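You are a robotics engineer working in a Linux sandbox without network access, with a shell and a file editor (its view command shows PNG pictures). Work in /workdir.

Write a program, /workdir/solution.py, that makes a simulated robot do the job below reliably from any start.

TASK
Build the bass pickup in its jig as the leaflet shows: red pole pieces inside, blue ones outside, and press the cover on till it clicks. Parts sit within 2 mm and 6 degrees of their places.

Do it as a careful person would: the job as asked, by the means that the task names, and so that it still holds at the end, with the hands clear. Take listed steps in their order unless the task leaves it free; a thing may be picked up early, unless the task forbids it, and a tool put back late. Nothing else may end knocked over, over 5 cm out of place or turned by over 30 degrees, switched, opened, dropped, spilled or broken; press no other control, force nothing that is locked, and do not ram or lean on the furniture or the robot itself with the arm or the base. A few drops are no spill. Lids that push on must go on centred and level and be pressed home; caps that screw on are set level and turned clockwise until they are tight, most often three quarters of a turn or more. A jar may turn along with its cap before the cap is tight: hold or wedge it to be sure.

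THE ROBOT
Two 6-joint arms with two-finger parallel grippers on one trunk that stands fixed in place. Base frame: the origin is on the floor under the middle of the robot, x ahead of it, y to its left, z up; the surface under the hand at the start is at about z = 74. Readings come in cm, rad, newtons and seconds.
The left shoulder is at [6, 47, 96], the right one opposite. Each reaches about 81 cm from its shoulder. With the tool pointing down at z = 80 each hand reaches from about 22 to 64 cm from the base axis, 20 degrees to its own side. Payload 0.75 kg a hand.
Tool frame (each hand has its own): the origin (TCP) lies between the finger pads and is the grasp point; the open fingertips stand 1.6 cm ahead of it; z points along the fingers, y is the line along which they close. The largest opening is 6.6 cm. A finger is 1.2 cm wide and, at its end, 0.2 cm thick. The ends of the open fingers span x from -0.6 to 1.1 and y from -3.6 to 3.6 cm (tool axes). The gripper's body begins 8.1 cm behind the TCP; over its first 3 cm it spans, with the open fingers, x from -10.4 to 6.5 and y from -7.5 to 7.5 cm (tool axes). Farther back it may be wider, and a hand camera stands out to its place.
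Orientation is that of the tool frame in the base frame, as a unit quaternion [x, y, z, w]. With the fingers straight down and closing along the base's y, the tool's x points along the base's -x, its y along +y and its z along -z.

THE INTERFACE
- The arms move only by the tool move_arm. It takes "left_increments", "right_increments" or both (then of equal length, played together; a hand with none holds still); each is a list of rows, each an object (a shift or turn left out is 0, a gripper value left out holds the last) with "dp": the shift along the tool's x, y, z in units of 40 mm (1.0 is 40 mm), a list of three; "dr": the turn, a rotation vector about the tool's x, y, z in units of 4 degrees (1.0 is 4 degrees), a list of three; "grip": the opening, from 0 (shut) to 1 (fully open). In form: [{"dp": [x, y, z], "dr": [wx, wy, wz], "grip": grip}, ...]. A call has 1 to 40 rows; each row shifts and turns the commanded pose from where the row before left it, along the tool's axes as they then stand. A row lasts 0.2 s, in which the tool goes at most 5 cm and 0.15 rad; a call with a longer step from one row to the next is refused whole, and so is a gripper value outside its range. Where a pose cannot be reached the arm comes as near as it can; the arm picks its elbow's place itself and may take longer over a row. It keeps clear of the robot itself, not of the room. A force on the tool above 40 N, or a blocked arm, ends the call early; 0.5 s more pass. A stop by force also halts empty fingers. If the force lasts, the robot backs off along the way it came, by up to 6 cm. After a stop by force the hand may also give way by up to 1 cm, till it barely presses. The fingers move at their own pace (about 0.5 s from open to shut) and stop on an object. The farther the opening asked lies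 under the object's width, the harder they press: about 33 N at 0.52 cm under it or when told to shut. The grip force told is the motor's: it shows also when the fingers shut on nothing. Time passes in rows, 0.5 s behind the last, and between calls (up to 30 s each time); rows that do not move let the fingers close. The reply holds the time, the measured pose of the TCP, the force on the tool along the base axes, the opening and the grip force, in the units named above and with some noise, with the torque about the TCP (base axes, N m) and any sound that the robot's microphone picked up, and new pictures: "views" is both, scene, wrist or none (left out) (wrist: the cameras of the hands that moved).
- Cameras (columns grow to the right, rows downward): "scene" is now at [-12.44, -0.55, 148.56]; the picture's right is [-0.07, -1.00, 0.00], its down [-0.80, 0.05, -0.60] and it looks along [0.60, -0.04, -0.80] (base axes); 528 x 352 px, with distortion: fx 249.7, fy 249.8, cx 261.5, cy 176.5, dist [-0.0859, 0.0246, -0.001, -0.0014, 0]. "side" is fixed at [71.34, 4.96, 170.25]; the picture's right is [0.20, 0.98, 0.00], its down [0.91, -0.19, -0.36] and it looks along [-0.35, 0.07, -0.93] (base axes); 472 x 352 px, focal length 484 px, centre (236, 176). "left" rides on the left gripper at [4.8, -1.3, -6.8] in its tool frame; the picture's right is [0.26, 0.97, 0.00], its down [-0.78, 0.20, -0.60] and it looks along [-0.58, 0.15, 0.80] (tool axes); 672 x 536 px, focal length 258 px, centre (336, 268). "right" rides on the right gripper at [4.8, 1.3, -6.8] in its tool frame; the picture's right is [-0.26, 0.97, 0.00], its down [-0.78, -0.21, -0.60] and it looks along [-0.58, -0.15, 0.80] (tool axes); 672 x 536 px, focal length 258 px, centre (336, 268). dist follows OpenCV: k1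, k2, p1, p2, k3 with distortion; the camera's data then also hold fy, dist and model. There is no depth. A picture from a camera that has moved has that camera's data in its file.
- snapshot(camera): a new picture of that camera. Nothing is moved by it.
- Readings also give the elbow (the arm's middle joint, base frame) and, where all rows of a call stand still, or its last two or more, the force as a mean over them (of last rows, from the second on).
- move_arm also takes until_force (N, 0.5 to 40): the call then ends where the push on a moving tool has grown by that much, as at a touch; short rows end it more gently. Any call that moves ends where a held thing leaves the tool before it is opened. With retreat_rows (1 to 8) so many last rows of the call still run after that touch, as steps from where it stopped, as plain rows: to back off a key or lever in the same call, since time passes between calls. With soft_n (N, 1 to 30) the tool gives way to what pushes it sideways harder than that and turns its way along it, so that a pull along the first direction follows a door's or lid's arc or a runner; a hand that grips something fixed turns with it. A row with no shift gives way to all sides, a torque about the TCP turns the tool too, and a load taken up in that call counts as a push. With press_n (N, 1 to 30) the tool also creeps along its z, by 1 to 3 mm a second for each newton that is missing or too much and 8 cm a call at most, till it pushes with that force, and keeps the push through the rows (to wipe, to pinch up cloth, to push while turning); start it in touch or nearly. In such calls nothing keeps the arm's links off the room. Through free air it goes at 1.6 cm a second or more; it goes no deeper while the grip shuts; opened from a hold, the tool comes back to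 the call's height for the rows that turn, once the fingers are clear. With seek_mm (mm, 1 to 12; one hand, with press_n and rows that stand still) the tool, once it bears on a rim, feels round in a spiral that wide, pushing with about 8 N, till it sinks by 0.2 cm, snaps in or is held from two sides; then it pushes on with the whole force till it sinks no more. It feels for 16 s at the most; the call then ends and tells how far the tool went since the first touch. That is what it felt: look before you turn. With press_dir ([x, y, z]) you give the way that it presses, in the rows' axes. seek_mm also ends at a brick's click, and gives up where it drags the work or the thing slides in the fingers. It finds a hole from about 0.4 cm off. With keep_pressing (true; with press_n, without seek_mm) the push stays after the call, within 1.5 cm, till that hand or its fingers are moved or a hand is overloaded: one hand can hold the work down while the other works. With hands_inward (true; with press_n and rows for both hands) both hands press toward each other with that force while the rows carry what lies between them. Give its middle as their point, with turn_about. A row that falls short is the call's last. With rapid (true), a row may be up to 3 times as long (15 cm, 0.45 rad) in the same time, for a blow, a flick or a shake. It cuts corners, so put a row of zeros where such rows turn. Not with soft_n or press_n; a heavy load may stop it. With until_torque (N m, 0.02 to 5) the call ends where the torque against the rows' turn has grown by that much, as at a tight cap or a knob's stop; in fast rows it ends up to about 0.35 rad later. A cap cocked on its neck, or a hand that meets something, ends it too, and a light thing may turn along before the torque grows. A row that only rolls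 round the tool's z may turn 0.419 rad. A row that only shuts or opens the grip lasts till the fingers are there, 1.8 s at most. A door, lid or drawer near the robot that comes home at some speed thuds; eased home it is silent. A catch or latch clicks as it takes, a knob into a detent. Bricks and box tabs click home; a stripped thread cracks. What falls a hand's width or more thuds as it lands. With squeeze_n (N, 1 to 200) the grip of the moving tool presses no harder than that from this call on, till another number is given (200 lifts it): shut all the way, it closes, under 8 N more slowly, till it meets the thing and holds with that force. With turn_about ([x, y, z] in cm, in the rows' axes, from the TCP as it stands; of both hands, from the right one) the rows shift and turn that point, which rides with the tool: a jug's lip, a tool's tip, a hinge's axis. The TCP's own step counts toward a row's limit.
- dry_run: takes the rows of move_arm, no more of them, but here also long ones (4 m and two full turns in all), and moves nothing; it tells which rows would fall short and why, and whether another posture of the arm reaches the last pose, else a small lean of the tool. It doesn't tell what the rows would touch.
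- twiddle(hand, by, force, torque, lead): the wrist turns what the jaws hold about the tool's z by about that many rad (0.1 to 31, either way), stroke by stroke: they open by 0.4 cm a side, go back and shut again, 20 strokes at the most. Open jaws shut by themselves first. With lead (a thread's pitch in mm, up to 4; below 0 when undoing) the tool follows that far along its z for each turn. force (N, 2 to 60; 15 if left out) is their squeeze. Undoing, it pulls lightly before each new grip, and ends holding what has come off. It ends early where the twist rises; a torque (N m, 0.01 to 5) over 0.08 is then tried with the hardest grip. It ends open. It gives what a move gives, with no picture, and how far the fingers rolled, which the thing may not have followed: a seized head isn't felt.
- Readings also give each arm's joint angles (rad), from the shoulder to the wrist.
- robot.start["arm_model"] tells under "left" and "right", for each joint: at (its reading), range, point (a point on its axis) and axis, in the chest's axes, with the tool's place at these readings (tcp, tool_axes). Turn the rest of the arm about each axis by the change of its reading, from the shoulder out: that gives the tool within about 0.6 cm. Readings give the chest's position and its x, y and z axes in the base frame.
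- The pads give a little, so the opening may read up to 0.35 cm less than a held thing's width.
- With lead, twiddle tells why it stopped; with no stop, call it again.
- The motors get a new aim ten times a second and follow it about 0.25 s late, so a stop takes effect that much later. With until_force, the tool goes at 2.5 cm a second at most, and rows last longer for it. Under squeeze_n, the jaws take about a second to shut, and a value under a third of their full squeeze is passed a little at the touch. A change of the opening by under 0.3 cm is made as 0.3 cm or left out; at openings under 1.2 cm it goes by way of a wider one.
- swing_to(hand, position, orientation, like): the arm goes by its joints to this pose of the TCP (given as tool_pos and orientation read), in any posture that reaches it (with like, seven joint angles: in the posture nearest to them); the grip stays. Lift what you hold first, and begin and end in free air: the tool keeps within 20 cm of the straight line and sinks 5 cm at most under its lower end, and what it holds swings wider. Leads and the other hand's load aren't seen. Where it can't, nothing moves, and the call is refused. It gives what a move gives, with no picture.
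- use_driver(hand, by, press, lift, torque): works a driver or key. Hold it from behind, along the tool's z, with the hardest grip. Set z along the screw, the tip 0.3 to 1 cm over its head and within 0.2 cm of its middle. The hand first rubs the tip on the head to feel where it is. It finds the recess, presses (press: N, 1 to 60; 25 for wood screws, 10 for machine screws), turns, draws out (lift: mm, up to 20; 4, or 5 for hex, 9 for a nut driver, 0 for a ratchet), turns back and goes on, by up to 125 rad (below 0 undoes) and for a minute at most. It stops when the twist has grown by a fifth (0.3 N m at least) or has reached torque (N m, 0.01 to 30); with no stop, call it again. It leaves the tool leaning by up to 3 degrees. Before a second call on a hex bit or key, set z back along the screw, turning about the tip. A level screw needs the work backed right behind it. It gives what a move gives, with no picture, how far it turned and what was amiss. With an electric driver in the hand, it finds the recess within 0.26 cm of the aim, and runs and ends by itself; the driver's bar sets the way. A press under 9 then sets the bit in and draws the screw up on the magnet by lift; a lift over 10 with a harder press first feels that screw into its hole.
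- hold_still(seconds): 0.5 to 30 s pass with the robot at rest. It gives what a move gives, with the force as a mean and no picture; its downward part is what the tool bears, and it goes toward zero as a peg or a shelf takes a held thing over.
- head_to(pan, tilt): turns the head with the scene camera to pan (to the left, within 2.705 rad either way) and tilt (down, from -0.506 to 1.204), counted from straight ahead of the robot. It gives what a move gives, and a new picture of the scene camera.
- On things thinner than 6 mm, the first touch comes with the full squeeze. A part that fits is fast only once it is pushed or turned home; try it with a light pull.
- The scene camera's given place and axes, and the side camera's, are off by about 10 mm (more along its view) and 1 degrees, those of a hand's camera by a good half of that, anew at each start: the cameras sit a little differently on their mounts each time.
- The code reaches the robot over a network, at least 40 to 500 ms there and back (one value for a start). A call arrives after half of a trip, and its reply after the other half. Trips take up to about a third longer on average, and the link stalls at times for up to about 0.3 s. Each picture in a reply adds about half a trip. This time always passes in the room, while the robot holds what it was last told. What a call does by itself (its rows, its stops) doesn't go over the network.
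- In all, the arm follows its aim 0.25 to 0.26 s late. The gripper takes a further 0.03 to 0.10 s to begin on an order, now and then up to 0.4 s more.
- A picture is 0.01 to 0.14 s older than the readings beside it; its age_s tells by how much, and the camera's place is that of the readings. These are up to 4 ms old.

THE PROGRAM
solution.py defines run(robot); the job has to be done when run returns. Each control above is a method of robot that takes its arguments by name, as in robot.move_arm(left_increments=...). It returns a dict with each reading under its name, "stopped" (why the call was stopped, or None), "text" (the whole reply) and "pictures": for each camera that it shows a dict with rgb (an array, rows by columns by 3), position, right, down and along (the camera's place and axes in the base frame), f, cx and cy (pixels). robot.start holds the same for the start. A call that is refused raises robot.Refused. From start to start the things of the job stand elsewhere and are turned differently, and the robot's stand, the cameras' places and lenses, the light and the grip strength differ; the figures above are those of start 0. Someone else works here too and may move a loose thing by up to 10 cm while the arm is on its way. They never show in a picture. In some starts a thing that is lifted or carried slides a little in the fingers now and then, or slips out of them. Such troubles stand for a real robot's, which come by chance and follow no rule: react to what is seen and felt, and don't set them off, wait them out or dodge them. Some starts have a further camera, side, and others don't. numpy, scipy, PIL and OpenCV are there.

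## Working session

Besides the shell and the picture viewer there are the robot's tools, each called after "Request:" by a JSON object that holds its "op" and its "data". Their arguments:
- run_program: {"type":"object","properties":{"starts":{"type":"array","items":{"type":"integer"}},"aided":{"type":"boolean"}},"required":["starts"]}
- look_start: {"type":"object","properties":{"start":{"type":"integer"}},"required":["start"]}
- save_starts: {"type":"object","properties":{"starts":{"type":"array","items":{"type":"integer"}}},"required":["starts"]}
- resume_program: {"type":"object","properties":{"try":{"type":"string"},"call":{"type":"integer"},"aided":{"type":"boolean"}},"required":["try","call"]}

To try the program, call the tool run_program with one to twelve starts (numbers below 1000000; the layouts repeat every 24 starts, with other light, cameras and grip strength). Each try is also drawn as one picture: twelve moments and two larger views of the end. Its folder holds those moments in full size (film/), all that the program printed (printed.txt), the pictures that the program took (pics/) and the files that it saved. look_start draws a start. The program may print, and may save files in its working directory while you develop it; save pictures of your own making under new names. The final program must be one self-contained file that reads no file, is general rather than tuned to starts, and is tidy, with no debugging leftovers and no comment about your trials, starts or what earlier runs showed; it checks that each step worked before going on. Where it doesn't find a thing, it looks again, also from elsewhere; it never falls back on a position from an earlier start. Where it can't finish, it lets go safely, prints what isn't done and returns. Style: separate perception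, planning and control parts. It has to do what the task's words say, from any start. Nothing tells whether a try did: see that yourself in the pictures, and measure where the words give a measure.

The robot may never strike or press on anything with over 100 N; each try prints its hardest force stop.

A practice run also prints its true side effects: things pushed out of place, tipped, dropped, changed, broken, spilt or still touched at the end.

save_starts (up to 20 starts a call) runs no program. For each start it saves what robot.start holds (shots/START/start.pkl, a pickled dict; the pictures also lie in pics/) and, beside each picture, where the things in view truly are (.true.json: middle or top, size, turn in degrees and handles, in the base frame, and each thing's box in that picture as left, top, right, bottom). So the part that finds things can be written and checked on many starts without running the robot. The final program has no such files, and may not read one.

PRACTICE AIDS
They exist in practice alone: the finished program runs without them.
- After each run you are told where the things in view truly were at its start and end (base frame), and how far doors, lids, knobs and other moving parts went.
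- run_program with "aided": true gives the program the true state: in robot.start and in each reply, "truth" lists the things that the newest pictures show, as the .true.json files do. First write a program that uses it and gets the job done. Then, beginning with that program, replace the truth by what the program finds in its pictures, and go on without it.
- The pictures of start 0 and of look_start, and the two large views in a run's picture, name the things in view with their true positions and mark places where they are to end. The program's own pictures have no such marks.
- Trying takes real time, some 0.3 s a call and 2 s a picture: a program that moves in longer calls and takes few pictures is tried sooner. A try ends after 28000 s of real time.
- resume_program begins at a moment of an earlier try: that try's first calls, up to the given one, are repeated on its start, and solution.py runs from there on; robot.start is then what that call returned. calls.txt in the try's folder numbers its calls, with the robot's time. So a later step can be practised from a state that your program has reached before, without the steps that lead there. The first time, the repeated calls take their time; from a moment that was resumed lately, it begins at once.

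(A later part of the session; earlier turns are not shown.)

```bash
cd /workdir && cat src/e_calibration.py src/f_bench.py src/h_control.py
```

```text
# ======================================================================================
# Perception: where the hands truly are
# ======================================================================================


class ArmModel:
    """Turns an arm's readings into the true poses of its tool and its camera.

    x holds six joint offsets, the error of the camera's mount, and the sag of two joints.
    """
    SPREAD = np.r_[[2 * DEG] * 6, [0.5] * 3, [0.6 * DEG] * 3, [0.3 * DEG] * 2]

    def __init__(self, start, side):
        self.chain = Chain(start, side)
        self.lens = start["pictures"][side]
        self.given_mount = inv(self.chain.at_start) @ camera_pose(self.lens)
        self.x = np.zeros(len(self.SPREAD))
        self.table_colours = []
        self.shunned = []               # tool poses at which the present step went wrong

    @property
    def mount(self):
        return self.given_mount @ twist(self.x[6:12])

    def offsets(self, q):
        return self.x[:6] + np.r_[0, self.x[12:] * self.chain.gravity_levers(q), 0, 0, 0]

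    def tool(self, q):
        return self.chain.forward(q + self.offsets(q))

    def joints_for(self, T):
        """The readings at which the tool is truly at T."""
        q = self.chain.inverse(T)
        return q - self.offsets(q - self.x[:6])

    def camera(self, tool, opening):
        return Camera(self.lens, tool @ self.mount, [s.moved(tool) for s in finger_solids(opening)])

    def view(self, picture, opening):
        q = self.chain.inverse(camera_pose(picture) @ inv(self.given_mount))
        tool = self.tool(q)
        view = View(picture, tool @ self.mount, self.camera(tool, opening).screens,
                    self.table_colours)
        view.q, view.tool = q, tool
        self.table_colours.append(view.table_colour)
        return view


class Calibration:
    """Finds the errors of both arms and the jig's pose from pictures of the baseplate."""

    def __init__(self):
        self.sightings, self.jig = [], None

    def add(self, model, view, fit):
        floor = np.diag([0.025] * 3 + [0.003] * 3) ** 2
        covariance = 3 * inv(fit.information + 1e-3 * np.eye(6)) + floor
        self.sightings.append((model, view.q, inv(view.T) @ fit.T,
                               np.linalg.cholesky(inv(covariance)).T))
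        if self.jig is None:
            self.jig = pose(rot_z(yaw_of(fit.T)), (*fit.T[:2, 3], TABLE_Z + PLATE_TOP))
        self.solve()

    def misses(self, jig):
        return np.array([weight @ untwist(inv(model.tool(q) @ model.mount @ local) @ jig)
                         for model, q, local, weight in self.sightings])

    def agreeing(self, model):
        """How many of an arm's pictures the calibration explains."""
        return sum(sighting[0] is model and norm(miss) < 6
                   for sighting, miss in zip(self.sightings, self.misses(self.jig)))

    def solve(self):
        models = list(dict.fromkeys(sighting[0] for sighting in self.sightings))
        spread = np.r_[np.tile(ArmModel.SPREAD, len(models)), 5, 5, 0.3]

        def jig_at(z):
            x = z * spread
            for model, part in zip(models, np.split(x[:-3], len(models))):
                model.x = part
            return self.jig @ pose(rot_z(x[-1]), (x[-3], x[-2], 0))

        z = np.r_[np.concatenate([model.x for model in models]), 0, 0, 0] / spread
        for scale in (np.inf, 30, 10, 5, 4):
            miss, J = jacobian(lambda z: self.misses(jig_at(z)).ravel(), z)
            weight = np.repeat(1 / (1 + (norm(miss.reshape(-1, 6), axis=1) / scale) ** 2), 6)
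            z = z - np.linalg.solve(J.T @ (J * weight[:, None]) + np.eye(len(z)),
                                    J.T @ (weight * miss) + z)
        self.jig = jig_at(z)

# ======================================================================================
# Perception: the state of the bench
# ======================================================================================


def share_shown(view, thing, screens):
    shape = thing.shape
    points = shape.paint.corners if thing.is_pole else shape.top.points
    return view.sees(apply(thing.T, points), screens, 0.15).mean()


def measure_loose(views, thing, screens):
    """The pose of a loose thing that is near where it is thought to be, or None."""
    if thing.is_pole:
        pixel = paint_near(views[-1], thing)
        score, T = (0, None) if pixel is None else pole_at(views, thing.name, pixel, screens)
        return T if score > 0.6 else None
    fit = fit_slab(views, thing.shape, thing.T, screens, thing.is_flat)
    found = min(fit.support(HOLES), fit.support(OUTLINE)) > 0.5
    if found and slab_name(views[-1], thing.shape, fit.T, screens) in (thing.name, None):
        return fit.T
    return None


def slid(load, x):
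    """The pose of a held part that has shifted and turned by x between the pads."""
    return turned_about(load.T, TIP - (0, 0, 0.4), x)


def fit_held(view, load, x=(0,) * 6, freedom=1):
    spread = (0.15 * freedom, 0.08, 0.12 * freedom ** 0.5, 0.008, 0.04 * freedom, 0.012)
    return fit_model([view], load.shape, lambda x: view.tool @ slid(load, x), spread,
                     (8, 6, 4, 3, 2, 2), x=x)


def holding_finger(view, load, side):
    """The end of a finger that lies against the part in the hand."""
    return finger_piece(FINGER_END, side, 0).moved(view.tool @ shift(y=side * load.shape.width / 2))


def measure_held_slab(view, load):
    view = view.screened_by(view.screens + [holding_finger(view, load, side) for side in (1, -1)])
    fits = [fit_held(view, load, (*load.T[:3, 0] * d, 0, 0, 0)) for d in (0, -0.3, 0.3)]
    if max(fit.support(OUTLINE, HOLES) for fit in fits) < 0.78:
        ways = [load.T[:3, 0] * d for d in (0.5, 1, 2)] + [(0.4, 0, 0), (0, 0, 0.5)]
        fits += [fit_held(view, load, (*np.multiply(way, sense), 0, turn, 0), 4) for way in ways
                 for sense in (-1, 1) for turn in (0, -0.25, 0.25)]
    fit = max(fits, key=lambda fit: fit.support(OUTLINE, HOLES) + 0.03 * (fit is fits[0]))
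    return inv(view.tool) @ fit.T if fit.support(OUTLINE, HOLES) > 0.5 else None


def paint_judge(view, pole, before, behind):
    """A function that tells, from 0 to 1, how well a pose of a pole explains its colour.

    The solids before it may hide it, those behind it have the same colour. Its glossy wall
    may mirror its surroundings, so colour that is lacking there counts less than on its cap.
    """
    corner = np.rint(view.project(pole.middle)).astype(int) - 60
    window = np.s_[corner[1]:corner[1] + 120, corner[0]:corner[0] + 120]
    rgb = cv2.GaussianBlur(view.rgb[window], (0, 0), 0.8)
    colour = rgb @ np.float32(pole.shape.colour) / (rgb.max(axis=2) + 15)
    level = max(np.quantile(colour[38:82, 38:82], 0.85), 0.12)
    painted = np.clip(colour / level * 4 - 1.4, 0, 1)
    shown = ~view.silhouette(before)[window]
    own = shown & ~view.silhouette(behind, 2)[window] & (np.hypot(*np.mgrid[-60:60, -60:60]) < 36)

    def patch(points):
        pixels = np.rint(16 * (view.project(points) - corner)).astype(np.int32)
        return cv2.fillConvexPoly(np.zeros((120, 120), np.uint8), cv2.convexHull(pixels), 1,
                                  shift=4) > 0

    def judge(T):
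        corners = apply(T, pole.shape.paint.corners)
        inside, cap = patch(corners), patch(corners[len(corners) // 2:])
        bare = (1 - painted) * np.where(cap, 1, 0.35)
        hit = painted[inside & shown].sum()
        return hit / (hit + bare[inside & shown].sum() + painted[own & ~inside].sum() + 1)

    return judge


def measure_held_pole(view, load, others, screens):
    """Seen end on, a pole's edges say little of its tilt; the patch of its colour says more."""
    eye = apply(inv(view.tool), view.eye)
    side = np.sign(eye[1])
    near_tip = holding_finger(view, load, side)
    judge = paint_judge(view, load.moved(view.tool), [near_tip], others)
    view = view.screened_by(screens + [near_tip.moved(shift(*0.1 * side * view.tool[:3, 1]))])
    fit = fit_held(view, load)
    along = unit((load.middle - eye) * (1, 0, 1))
    across = np.cross((0, 1, 0), along)
    moves = [np.r_[a * across + b * along + (0, fit.x[1], 0), 0, turn * DEG, 0]
             for a in np.arange(-0.96, 1, 0.08) for b in np.arange(-0.6, 1, 0.3)
             for turn in (*range(-30, 31, 5), *range(40, 91, 10), *range(-90, -39, 10))]

    def worth(T, x):
        return judge(T) - 0.1 * norm(x[:3]) - 0.08 * abs(x[4]) ** 0.5

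    move = max(moves, key=lambda x: worth(view.tool @ slid(load, x), x))
    moved = fit_held(view, Thing(load.name, slid(load, move)))
    if (worth(moved.T, move + moved.x) + 0.3 * moved.support(OUTLINE)
            > worth(fit.T, fit.x) + 0.3 * fit.support(OUTLINE) + 0.1):
        fit = moved
    return inv(view.tool) @ fit.T if min(judge(fit.T), fit.support(OUTLINE)) > 0.5 else None


class Bench:
    """What stands on the table, as far as it is known."""

    def __init__(self):
        self.calibration = Calibration()
        self.leaflet = self.rack = self.plate = None
        self.loose = []                 # in the base frame
        self.fitted = []                # in the plate's axes

    @property
    def jig(self):
        return self.calibration.jig

    def fixtures(self):
        """The leaflet, the rack and the jig. A leaflet not yet found is taken to stand close."""
        if self.jig is None:
            return []
        leaflet = self.jig @ shift(0, 7, -PLATE_TOP) if self.leaflet is None else self.leaflet
        rack = [] if self.rack is None else [s.moved(self.rack) for s in (RACK.solid, RACK_FLANGE)]
        return [LEAFLET.solid.moved(leaflet)] + rack + [solid.moved(self.jig) for solid in JIG]

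    def parts(self):
        """All known parts that are not in a hand, in the base frame."""
        return [part.moved(self.plate) for part in self.fitted] + self.loose

    def screens(self, but=None):
        return self.fixtures() + [thing.solid for thing in self.parts() if thing is not but]

    def obstacles(self, but=None):
        return [TABLE, ROBOT_BASE] + self.screens(but)

    def missing(self):
        """The names of the parts whose place is not known."""
        return list((Counter(name for name, _ in STEPS)
                     - Counter(thing.name for thing in self.loose + self.fitted)).elements())

    def find_fixtures(self, views):
        if self.leaflet is None:
            self.leaflet = find_leaflet(views, self.jig)
        if self.rack is None:
            self.rack = find_rack(views, self.fixtures())

    def remeasure(self, view, screens=()):
        """Measures the loose things in view anew, and forgets those that are gone."""
        for thing in list(self.loose):
            distance, others = norm(thing.middle - view.eye), self.screens(thing) + list(screens)
            if distance < min(thing.seen_from + 10, 32) and share_shown(view, thing, others) > 0.9:
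                T = measure_loose([view], thing, others)
                if T is None:
                    self.loose.remove(thing)
                elif distance < thing.seen_from + 3:
                    thing.T, thing.seen_from = T, distance

    def discover(self, view, anywhere):
        """Adds the missing parts that a picture shows: on the table, or lying anywhere."""
        placed, known, spotted = self.parts(), self.screens(), []
        shown = ~view.silhouette(known[:1] + [thing.solid for thing in placed if thing.is_pole], 2)
        for name in ("red pole", "blue pole"):
            for pixel in paint_spots(view, name, shown):
                score, T = pole_at([view], name, pixel, known)
                spotted += [Thing(name, T)] * int(score > 0.72)
        slabs = {SHAPES[name] for name in self.missing()} & {COIL, COVER}
        spotted += spot_slabs(view, slabs, known, flat=True)
        if anywhere and not any(thing.name in self.missing() for thing in spotted):
            spotted += spot_slabs(view, slabs, known[:1], flat=False)
        for thing in spotted:
            wanted = thing.is_pole or thing.name in self.missing()
            apart = all(norm(thing.middle - other.middle) > 0.8 for other in placed)
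            if wanted and apart and share_shown(view, thing, known) > 0.6:
                thing.seen_from = norm(thing.middle - view.eye)
                self.loose.append(thing)
                placed.append(thing)

    def measure_held(self, view, load):
        """The pose of a part in the fingers, in tool axes, or None."""
        if not load.is_pole:
            return measure_held_slab(view, load)
        alike = [part.shape.paint.moved(part.T) for part in self.parts() if part.name == load.name]
        coils = [part.solid for part in self.parts() if part.shape is COIL]
        return measure_held_pole(view, load, alike, coils)

    def measure_plate(self, view, screens=()):
        """Finds the baseplate, which has some play in the jig; tells whether that worked."""
        fit = fit_free([view], Assembly(self.fitted), self.jig, (0.12, 0.12, 0.025),
                       (0.003, 0.003, 0.012), screens=screens)
        found = fit.matched.sum() > 25 and fit.support() > 0.5
        if found:
            self.plate = fit.T
        return found

    def measure_seat(self, view, seat, screens):
        """Where a seat is; a pole's hole is found from the coil that it is in."""
        T = self.plate @ seat
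        for coil in self.fitted:
            if coil.shape is COIL and coil.solid.distance(seat[:3, 3] + 0.5 * UP) < -0.5:
                others = [part.solid.moved(self.plate) for part in self.fitted if part is not coil]
                fit = fit_free([view], COIL, self.plate @ coil.T, (0.03, 0.03, 0.005),
                               (0.002, 0.002, 0.008), reaches=(3, 2, 2), screens=screens + others)
                T = fit.T @ inv(coil.T) @ seat
        return pose(rot_z(yaw_of(T)), T[:3, 3])

    def measure_fitted(self, view, part):
        """The pose of a part that is on its seat or straight above it, or None."""
        thing = part.moved(self.plate)
        others = [other.solid.moved(self.plate) for other in self.fitted
                  if part.is_pole or other.is_pole]
        across = unit(np.cross(UP, view.eye - thing.middle))

        def place(x):
            return turned_about(thing.T, thing.middle, np.r_[x[0] * UP + x[1] * across, x[2:]])

        turn = 0.004 if part.is_pole else 0.02
        fits = [fit_model([view], part.shape, place, (0.5, 0.06, turn, turn, turn),
                          (5, 4, 3, 2, 2), others, (height, 0, 0, 0, 0))
                for height in (0, 0.4, 0.8)]
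        fit = max(fits, key=lambda fit: fit.support(OUTLINE, HOLES))
        painted = not part.is_pole or paint_overlap(view, part.name, fit.T, others) > 0.5
        return fit.T if painted and fit.support(OUTLINE, HOLES) > 0.5 else None

# ======================================================================================
# Control
# ======================================================================================

HARDEST_PRESS = 31.0        # N; one more step stays under the robot's force stop


class Trouble(Exception):
    """A step did not work out."""


class Slipped(Trouble):
    """The part has left the fingers."""


class Missing(Trouble):
    """No part of the kind that is needed was found in reach."""


def stride(a, b):
    """The step between two poses, as a share of what one row may do."""
    step = untwist(inv(a) @ b)
    return max(norm(step[:3]) / 4.5, norm(step[3:]) / 0.147)


class Arm:
    """Moves one arm so that its tool truly gets where it is sent.

    A joint rests while its command lies within a band round its reading. The command is
    therefore put at the band's edge, on the side to which the joint is to turn.
    """

    def __init__(self, robot, side):
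        self.robot, self.side = robot, side
        self.model = ArmModel(robot.start, side)
        self.chain = self.model.chain
        self.command = self.chain.at_start
        self.drift = np.zeros(6)        # of the bands' middles from where they are expected
        self.sinking = 0.0              # the shoulder's lead when it was last seen going down
        self.load = None                # the part in the fingers, in tool axes
        self.clicked = False
        self.note(robot.start)

    def note(self, reply):
        self.reply = reply
        turn = Rotation.from_quat(reply[self.side + "_orientation"]).as_matrix()
        self.q = self.chain.inverse(pose(turn, reply[self.side + "_tool_pos"]))
        self.opening = reply[self.side + "_gripper_width"]
        self.force = norm(reply[self.side + "_contact_force"])
        self.clicked |= bool(re.search("heard:.*(snap|click)", reply.get("text", "")))

    @property
    def tool(self):
        return self.model.tool(self.q)

    def band(self, q):
        """The middle and half the width of each joint's band."""
        lever = self.chain.gravity_levers(q)[0]
        return (np.array([0, 16 - 30 * lever, 2, 0, -2, 0]) / 1000,
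                np.array([3, 6 + 11 * abs(lever), 6, 2, 3, 2]) / 1000)

    def row_to(self, T):
        step, self.command = untwist(inv(self.command) @ T), T
        return {"dp": (step[:3] / 4).tolist(), "dr": (step[3:] / (4 * DEG)).round(6).tolist()}

    def rows_to(self, aim):
        """As few rows as will take the command to these joint angles."""
        start = self.chain.inverse(self.command)
        for count in itertools.count(1):
            poses = [self.chain.forward(q) for q in np.linspace(start, aim, count + 1)[1:]]
            if all(stride(a, b) < 1 for a, b in zip([self.command] + poses, poses)):
                return [self.row_to(T) for T in poses]

    def send(self, rows):
        """Plays the rows. Raises Trouble if they are cut short or the load is lost."""
        for first in range(0, len(rows), 40):
            fault = self.play(rows[first:first + 40])
            if fault:
                self.command = self.chain.forward(self.q)
            if self.load and not self.holds(self.load):
                name, self.load = self.load.name, None
                raise Slipped(f"the {name} slipped out of the fingers")
            if fault:
                raise Trouble(fault)

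    def play(self, rows):
        """One call to the robot; gives what went wrong in it, if anything."""
        try:
            self.note(self.robot.move_arm(**{self.side + "_increments": rows}))
        except self.robot.Refused as refusal:
            self.swing_up()
            return f"a move was refused ({refusal})"
        if not self.reply["stopped"] and "hand out of reach" in self.reply["text"]:
            self.swing_up()
            return f"the {self.side} hand fell short of its aim"
        return self.reply["stopped"]

    def swing_up(self):
        """A row that falls short leaves the command unknown; after a swing it is the reading."""
        T = raised(self.chain.forward(self.q), 1.5)
        with contextlib.suppress(self.robot.Refused):
            self.note(self.robot.swing_to(
                hand=self.side, position=T[:3, 3].tolist(),
                orientation=Rotation.from_matrix(T[:3, :3]).as_quat().tolist(),
                like=self.reply[self.side + "_joint angles"]))

    def holds(self, thing):
        return -PAD_GIVE - 0.1 < self.opening - thing.shape.width < 0.25 + 0.6 * (not thing.is_pole)

    def follow(self, path, opening=None):
        """Runs through a list of joint readings, taking up each joint's slack first."""
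        rows, here, sense = [], self.q, np.zeros(6)

        def aim(q):
            middle, half = self.band(q)
            return q + middle + half * sense

        for q in path:
            last, sense = sense, np.where(abs(q - here) > 0.002, np.sign(q - here), sense)
            if sense[1] != last[1]:
                rows += self.rows_to(aim(here))
            rows += self.rows_to(aim(q))
            here = q
        if opening is not None:
            rows[0]["grip"] = float(np.clip(opening / FULL_OPENING, 0, 1))
        self.drift = np.zeros(6)
        self.send(rows + [{"dp": [0, 0, 0]}])

    def straight(self, start, goal, step):
        """Joint readings along a straight line."""
        count = int(norm((goal - start)[:3, 3]) / step) + 1
        middle = tip_of(start)
        change = np.r_[tip_of(goal) - middle, untwist(goal @ inv(start))[3:]]
        return [self.model.joints_for(turned_about(start, middle, change * t))
                for t in np.linspace(0, 1, count + 1)[1:]]

    def slide(self, goal, step=0.6):
        self.follow(self.straight(self.tool, goal, step))

    def approach(self, goal, opening=None):
        """Comes down to the goal from straight above, so that the shoulder ends up sinking."""
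        above = raised(goal, 1.5)
        self.follow(self.straight(self.tool, above, 0.6) + self.straight(above, goal, 0.3), opening)
        self.sinking = (self.chain.inverse(self.command) - self.q)[1]

    def travel(self, goal, obstacles, opening=None):
        """Goes up, across and down to the goal. The fingers move only when they are clear."""
        if opening is not None and tip_of(self.tool)[2] < TRAVEL_HEIGHT - 1.5:
            self.slide(lifted(self.tool))
        widest, load = max(self.opening, opening or 0), self.load and self.load.solid.corners
        stations = plan_route(self.model, self.tool, goal, widest, obstacles, load)
        if stations is None:
            raise Trouble(f"no free way for the {self.side} hand")
        across = stations[:1]
        for q, ahead in itertools.pairwise(joint_path(stations, 0.015)):
            if stride(*map(self.chain.forward, (across[-1], ahead))) > 0.85:
                across.append(q)
        self.follow(self.straight(self.tool, lifted(self.tool), 1.2)[:-1] + across + stations[-1:]
                    + self.straight(lifted(goal), goal, 0.8), opening)

    def push(self, way, step=0.15):
        """Shifts the command without turning it."""
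        count = int(norm(way) / step) + 1
        self.send([self.row_to(shift(*np.divide(way, count)) @ self.command) for _ in range(count)])

    def nudge(self, held, goal, down):
        """One small step that keeps a pose, given in tool axes, plumb over the goal.

        The shoulder, which has the widest band, only ever lowers the hand. Of the other
        joints, those are turned that gain most for the slack that they must take up.
        """
        scale = np.array([0.025, 0.025, 0.15, 0.012, 0.012, 0.006])

        def error(q):
            T = self.model.tool(q) @ held
            return np.r_[(T - goal)[:3, 3], untwist(T @ inv(goal))[3:]] / scale

        aim = self.chain.inverse(self.command)
        middle, half = self.band(self.q)
        half, lead = 0.7 * half, aim - self.q - middle
        if abs(lead).max() > 0.08:
            raise Trouble(f"the {self.side} hand is held up")
        self.drift = np.clip(self.drift, lead - half, lead + half)
        miss, J = jacobian(error, self.q)
        sink = -down / (J[2, 1] * scale[2])
        miss = (0.8 * miss + J[:, 1] * sink) * (1, 1, 0, 1, 1, 1)
        options = []
        for moving in itertools.product((0, 1), [0], *[(0, 1)] * 4):
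            K = J * moving
            turn = -np.linalg.solve(K.T @ K + np.eye(6) / 0.02 ** 2, K.T @ miss)
            slack = np.sign(turn) * half - lead + self.drift
            cost = norm(miss + K @ turn) ** 2 + norm(turn / 0.02) ** 2 + 0.5 * sum(moving)
            options.append((cost + norm(slack * moving / 0.012) ** 2, turn + slack))
        step = min(options, key=lambda option: option[0])[1]
        step[1] = self.q[1] + self.sinking + sink - aim[1]
        self.send(self.rows_to(aim + step))

    def lower(self, held, goal, stop, entry=None, rubs=12):
        """Brings a pose, given in tool axes, down the plumb line till it is stop above the goal.

        Where it is held up at the entry, it is rubbed lightly round the line.
        Gives the height that it got to.
        """
        heights, rub, urge = [], 0, 0.0
        for _ in range(36 + rubs):
            miss = (self.tool @ held - goal)[:3, 3]
            heights.append(miss[2])
            above = miss[2] - (stop if entry is None else entry)
            stalled = len(heights) > 3 and heights[-4] - miss[2] < 0.1
            if miss[2] < stop + 0.05 or rub >= rubs:
                break
            if above < -CAUGHT and stalled:
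                rub += 4
                self.nudge(held, goal, 0.3)
            elif above < 0.25 and (stalled or rub and above > -0.25):
                rub += 1
                reach, angle = 0.03 * np.sqrt(rub) * (entry is not None), 2.4 * rub
                self.nudge(held, shift(reach * np.cos(angle), reach * np.sin(angle)) @ goal,
                           0.25 + 0.01 * rub)
            elif above < -0.25 or above < 0.5 and norm(miss[:2]) < (0.1 if entry is None else 0.05):
                self.push(-np.clip(miss[2] - stop, 0.08, 0.14) * UP)
            else:
                stuck = above > 0.6 and len(heights) > 1 and heights[-2] - miss[2] < 0.05
                urge = min(urge + 0.07, 0.3) if stuck else 0.0
                self.nudge(held, goal, np.clip(0.22 * above, 0.08, 0.4) + max(urge, 0.15 * stalled))
        return heights[-1]

    @property
    def inward(self):
        return unit((self.chain.shoulder - self.tool[:3, 3]) * (1, 1, 0))

    def bear_down(self, depth):
        """Presses on what the fingers touch till it clicks, or the command is depth beyond it.

        The loaded arm gives way upward and outward, so the command goes down and inward.
        """
        way, steps = 0.6 * (0.3 * self.inward - UP), 0
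        while steps * 0.6 < depth and not self.clicked and self.force < HARDEST_PRESS:
            self.push(way, 0.2)
            steps += 1
        self.push(-steps * way, 0.6)

    def grip(self, opening):
        self.send([{"grip": float(np.clip(opening / FULL_OPENING, 0, 1))}])

    def look(self):
        picture = self.robot.snapshot(camera=self.side)["pictures"][self.side]
        view = self.model.view(picture, self.opening + (PAD_GIVE if self.load else 0))
        self.q = view.q
        return view
```

```bash
cd /workdir && cat src/i_task.py
```

```text
# ======================================================================================
# The job
# ======================================================================================

# Where a part is aimed, attempt by attempt: toward the shoulder and to the side of its seat.
AIMS = ((0, 0), (0.04, 0), (0.1, 0), (0.05, 0.07), (0.05, -0.07))

# Look by look: the height under which a part counts as home, and else where along it and how
# deep it is pressed. The cover is home when it clicks; only the last look goes by its height.
LIGHT_PRESSES = ((0.27, (0, 0.6)), (0.34, (0, 1.8)), (0.41, None))
COVER_PRESSES = ((-np.inf, (0, 5)), (-np.inf, (1.9, 6)), (-np.inf, (-1.9, 6)), (0.02, None))


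class Builder:
    """Works through the leaflet's steps with one hand at a time."""

    def __init__(self, robot):
        self.arms = [Arm(robot, side) for side in ("left", "right")]
        self.bench = Bench()
        self.active = None
        self.last_seen = None           # where a part was when it got lost
        self.random = np.random.default_rng(0)

    def park(self, arm):
        side = np.sign(arm.chain.shoulder[1])
        arm.travel(pose(hand_axes(-0.3 * side, 0), (30, 42 * side, TABLE_Z + 26)),
                   self.bench.obstacles())

    def use(self, arm):
        if self.active not in (None, arm):
            self.park(self.active)
        self.active = arm

    def calibrate(self, arm):
        """Looks at the bare baseplate in many postures; gives the pictures."""
        bench, taken, pictures = self.bench, [], []
        self.use(arm)
        for count in range(16):
            if bench.jig is None:
                tool = sweep_view(arm.model, count)
            else:
                tool = plate_view(arm.model, bench.jig, taken, bench.obstacles(),
                                  6 if bench.calibration.agreeing(arm.model) < 3 else 3)
            if tool is None:
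                break
            try:
                arm.travel(tool, bench.obstacles(), FULL_OPENING)
            except Trouble as trouble:
                print(f"Trying another view: {trouble}.")
                taken.append(arm.model.joints_for(tool))
                continue
            view = arm.look()
            taken.append(view.q)
            pictures.append(view.picture)
            fit = find_plate(view, bench.jig)
            if fit is not None:
                bench.calibration.add(arm.model, view, fit)
                if bench.calibration.agreeing(arm.model) >= 9:
                    break
        if bench.jig is None or bench.calibration.agreeing(arm.model) < 5:
            raise Trouble(f"the {arm.side} camera did not find the baseplate")
        return pictures

    def survey(self):
        """Calibrates both arms, and finds the jig, the leaflet and the rack."""
        bench = self.bench
        self.park(self.arms[1])
        pictures = [(arm.model, picture) for arm in self.arms for picture in self.calibrate(arm)]
        bench.plate = bench.jig
        bench.find_fixtures([model.view(picture, FULL_OPENING) for model, picture in pictures])

    def search(self):
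        """Looks over the table, first where a part got lost, till all parts are found."""
        bench, cells, near = self.bench, table_cells(), self.last_seen
        weights = 1.0 * (bench.fixtures()[0].distance(cells) > 0)
        if near is not None:
            weights *= 0.04 + np.exp(-(norm((cells - near)[:, :2], axis=1) / 11) ** 2)
        for count in range(16):
            if not bench.missing() and (bench.leaflet is not None or bench.fitted or count > 7):
                break
            options = [(*search_view(arm.model, cells, weights, bench, self.random), arm)
                       for arm in self.arms]
            _, tool, arm = max(options, key=lambda o: o[0] * (1.6 if o[2] is self.active else 1))
            if tool is not None:
                self.use(arm)
                arm.travel(tool, bench.obstacles(), FULL_OPENING)
                view = arm.look()
                bench.find_fixtures([view])
                bench.remeasure(view)
                bench.discover(view, anywhere=near is not None or count > 7)
                weights[well_seen(view, cells, bench.screens())] *= 0.25
        self.last_seen = None

    def locate(self, arm, thing, grasp, views):
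        """Measures a thing under the hand, and makes sure that the grasp still fits it."""
        bench, planned = self.bench, thing.T
        views.append(arm.look())
        bench.loose.remove(thing)
        T = measure_loose(views, thing, bench.screens())
        if T is None:
            self.last_seen = thing.middle
            raise Trouble(f"the {thing.name} is not where it was")
        thing.T = min(equivalents(T, thing.shape), key=lambda T: norm(T - planned))
        thing.seen_from = norm(thing.middle - views[-1].eye)
        if len(views) == 1:
            bench.remeasure(views[0], [thing.solid])
        bench.loose.append(thing)
        tool = thing.T @ grasp.taking
        if (turn_between(planned, thing.T) > 20 * DEG
                or strain(arm.model, tool, 0.5) == np.inf
                or clearance(tool, grasp.opening(thing.shape), bench.obstacles(thing)) < -0.05):
            raise Trouble(f"the {thing.name} needs another grasp")

    def take(self, arm, carry):
        """Picks a thing up."""
        bench, thing, grasp = self.bench, carry.thing, carry.grasp
        thing.T, opening, views = carry.source, grasp.opening(thing.shape), []
        arm.travel(lifted(thing.T @ grasp.taking), bench.obstacles(),
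                   min(opening + 1.2, FULL_OPENING))
        self.locate(arm, thing, grasp, views)
        arm.approach(raised(thing.T @ grasp.taking, HOVER), opening)
        self.locate(arm, thing, grasp, views)
        if arm.lower(inv(grasp.taking), thing.T, 0.05, rubs=3) > 0.32:
            raise Trouble(f"the fingers are held up above the {thing.name}")
        arm.grip(0)
        bench.loose.remove(thing)
        if not arm.holds(thing):
            self.last_seen = thing.middle
            arm.grip(opening)
            raise Trouble(f"the fingers did not close on the {thing.name}")
        held = inv(grasp.tool)
        held[::2, 3] = (inv(arm.tool) @ thing.T)[::2, 3]
        arm.load = Thing(thing.name, held, moves=thing.moves)
        arm.slide(lifted(arm.tool))

    def check_load(self, arm):
        """Measures the part in the fingers; gives the picture, and whether it was seen."""
        view = arm.look()
        held = self.bench.measure_held(view, arm.load)
        if held is not None:
            arm.load.T = held
        return view, held is not None

    def let_go(self, arm, play):
        arm.load = None
        arm.grip(arm.opening + play + 0.1)
        arm.slide(lifted(arm.tool))

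    def set_down(self, arm, T):
        """Leaves the held part on the table."""
        bench, load = self.bench, arm.load
        arm.travel(raised(T, 3) @ inv(load.T), bench.obstacles())
        planned = load.T
        self.check_load(arm)
        if turn_between(planned, load.T) > 10 * DEG:
            raise Trouble(f"the {load.name} has turned in the fingers")
        arm.approach(raised(T, 1.2) @ inv(load.T))
        arm.lower(load.T, T, -0.1, rubs=1)
        T = grounded(arm.tool @ load.T, load.shape)
        bench.loose.append(Thing(load.name, T, moves=load.moves + 1))
        self.let_go(arm, GRASP_PLAY)

    def set_down_below(self, arm):
        """Leaves the held part on whatever is straight below it."""
        corners = apply(arm.tool, arm.load.solid.corners)
        floor = max(solid.top for solid in self.bench.obstacles()
                    if solid.distance(corners * (1, 1, 0) + solid.top * UP).min() < 0.5)
        arm.slide(raised(arm.tool, floor + 0.3 - corners[:, 2].min()))
        self.let_go(arm, RELEASE_PLAY)

    def free_hand(self):
        """Puts away what a hand still holds after a mishap."""
        arm = self.active
        if arm and arm.load:
            arm.slide(lifted(arm.tool))
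            self.check_load(arm)
            T = resting_place(self.bench, arm.model, arm.tool, arm.load)
            if T is None:
                raise Trouble(f"there is no place to leave the {arm.load.name}")
            self.set_down(arm, T)

    def check_seat(self, arm, seat):
        """Measures the held part and its seat, if need be a second time from higher up."""
        bench, load = self.bench, arm.load
        for rise in (0, 2.0):
            if rise:
                arm.slide(raised(arm.tool, rise))
            view, seen = self.check_load(arm)
            screens = [load.solid.moved(view.tool)]
            if seen and bench.measure_plate(view, screens):
                return bench.measure_seat(view, seat, screens)
        raise Trouble(f"the {'baseplate' if seen else load.name} is not seen where it should be")

    def looks_caught(self, arm, goal, in_doubt):
        """Whether the picture, too, has the held part in its seat."""
        if not self.check_load(arm)[1]:
            return in_doubt
        T = inv(goal) @ arm.tool @ arm.load.T
        return (norm(T[:2, 3]) < 0.45 and T[2, 3] < entry_height(arm.load.name) - 0.1
                and tilt_of(T) < (15 if arm.load.is_pole else 5) * DEG)

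    def insert(self, arm, seat):
        """Lowers the held part into its seat, given in the plate's axes, and lets go."""
        bench, load, entry = self.bench, arm.load, entry_height(arm.load.name)
        taken = load.T
        for attempt, (inward, aside) in enumerate(AIMS):
            tool = seat_view(arm.model, load, bench.plate @ seat, bench)
            if attempt:
                arm.slide(raised(arm.tool, 2.4), 0.4)
                arm.slide(tool)
            else:
                arm.travel(tool, bench.obstacles())
            seating = plan_seating(arm.model, load, self.check_seat(arm, seat), bench)
            if seating is None or turn_between(taken, load.T) > 15 * DEG:
                raise Trouble(f"the {load.name} sits badly in the fingers")
            goal, stop = seating
            goal = shift(*inward * arm.inward + aside * np.cross(UP, arm.inward)) @ goal
            arm.approach(raised(goal, entry + 1.1) @ inv(load.T))
            if (arm.lower(load.T, goal, stop, entry) < max(stop + 0.1, entry - CAUGHT)
                    and self.looks_caught(arm, goal, attempt > 0 or not load.is_pole)):
                self.let_go(arm, RELEASE_PLAY)
                return
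            if turn_between(taken, load.T) > 15 * DEG:
                break
        raise Trouble(f"the {load.name} does not go in")

    def press(self, arm, thing, along, depth):
        """Presses on a part's top with the shut fingers."""
        bench, point = self.bench, apply(thing.T, (along, 0, thing.shape.height))
        obstacles = [solid for solid in bench.obstacles() if solid.top > point[2] - 0.1]
        tool = press_pose(arm.model, point, obstacles)
        if tool is not None:
            arm.travel(lifted(tool), bench.obstacles(), 0.0)
            arm.approach(raised(tool, 1.2))
            contact = pose(None, point)
            arm.lower(inv(tool) @ contact, contact, 0.0, rubs=1)
            arm.bear_down(depth)
            arm.slide(lifted(arm.tool))

    def inspect(self, arm, part, tool):
        """A part that was put on its seat as it is seen there, and how high it sits."""
        bench, thing = self.bench, part.moved(self.bench.plate)
        arm.travel(inspection_view(arm.model, tool, thing, bench), bench.obstacles(), FULL_OPENING)
        view = arm.look()
        bench.measure_plate(view, [thing.solid])
        T = bench.measure_fitted(view, part)
        if T is None:
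            return None, np.inf
        ends = np.outer((-0.3, 0.3), (part.shape.length, 0, 0))
        return Thing(part.name, T), apply(T, ends)[:, 2].max() - bench.plate[2, 3]

    def bring_home(self, arm, part, tool):
        """Checks a part that was put on its seat, presses it if need be; tells if it is home."""
        snaps = part.name == "cover"
        for low_enough, press in COVER_PRESSES if snaps else LIGHT_PRESSES:
            if snaps and arm.clicked:
                return True
            thing, height = self.inspect(arm, part, tool)
            if height < low_enough:
                return True
            if press is None or height > (0.55 if snaps else entry_height(part.name) - 0.25):
                self.bench.loose += [thing] if thing else []
                return False
            self.press(arm, thing, *press)

    def move_part(self, name, seat):
        """One pick and place toward a step; gives the tool's pose at the seat if it ended there."""
        bench = self.bench
        self.free_hand()
        self.search()
        models = [arm.model for arm in self.arms]
        carry = (not bench.fitted and plan_clearing(bench, models)
                 or plan_step(bench, models, name, seat))
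        if carry is None:
            bench.loose = [thing for thing in bench.loose if thing.name != name]
            raise Missing(f"no {name} is in reach")
        arm = next(arm for arm in self.arms if arm.model is carry.grasp.model)
        self.use(arm)
        self.take(arm, carry)
        if not carry.to_seat:
            self.set_down(arm, carry.target)
            return None
        arm.clicked = False
        try:
            self.insert(arm, pose(rot_z(yaw_of(inv(bench.plate) @ carry.target)), seat[:3, 3]))
        except Trouble:
            if arm.load or norm((arm.tool - bench.plate @ seat)[:2, 3]) > 4:
                raise
        return carry.target @ carry.grasp.tool

    def do_step(self, name, seat):
        """Fits one part, trying again after every mishap."""
        part, tool, patience = Thing(name, seat), None, 14
        for arm in self.arms:
            arm.model.shunned = []
        while patience > 0:
            patience -= 1
            try:
                tool = self.move_part(name, seat) if tool is None else tool
                if tool is not None:
                    if self.bring_home(self.active, part, tool):
                        self.bench.fitted.append(part)
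                        return
                    tool, self.last_seen = None, self.bench.plate[:3, 3]
                    print(f"Trying again: the {name} is not on its seat.")
            except Trouble as trouble:
                print(f"Trying again: {trouble}.")
                if isinstance(trouble, Missing):
                    patience -= 3
                elif isinstance(trouble, Slipped):
                    self.last_seen = tip_of(self.active.tool)
                else:
                    self.active.model.shunned.append(self.active.tool)
        raise Trouble(f"the {name} could not be fitted")

    def withdraw(self):
        """Leaves both hands empty and clear of the work."""
        arm = self.active
        for attempt in range(4) if arm else ():
            try:
                if attempt > 1 and arm.load:
                    self.set_down_below(arm)
                self.free_hand()
                self.park(arm)
                return
            except Trouble as trouble:
                print(f"While withdrawing: {trouble}.")


def run(robot):
    builder = Builder(robot)
    try:
        builder.survey()
        for name, seat in STEPS:
            builder.do_step(name, seat)
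        print("The pickup is built and its cover has clicked home.")
    except Trouble as trouble:
        left = [name for name, _ in STEPS[len(builder.bench.fitted):]]
        print(f"Stopped: {trouble}. Not fitted: {', '.join(left)}.")
    finally:
        builder.withdraw()
```

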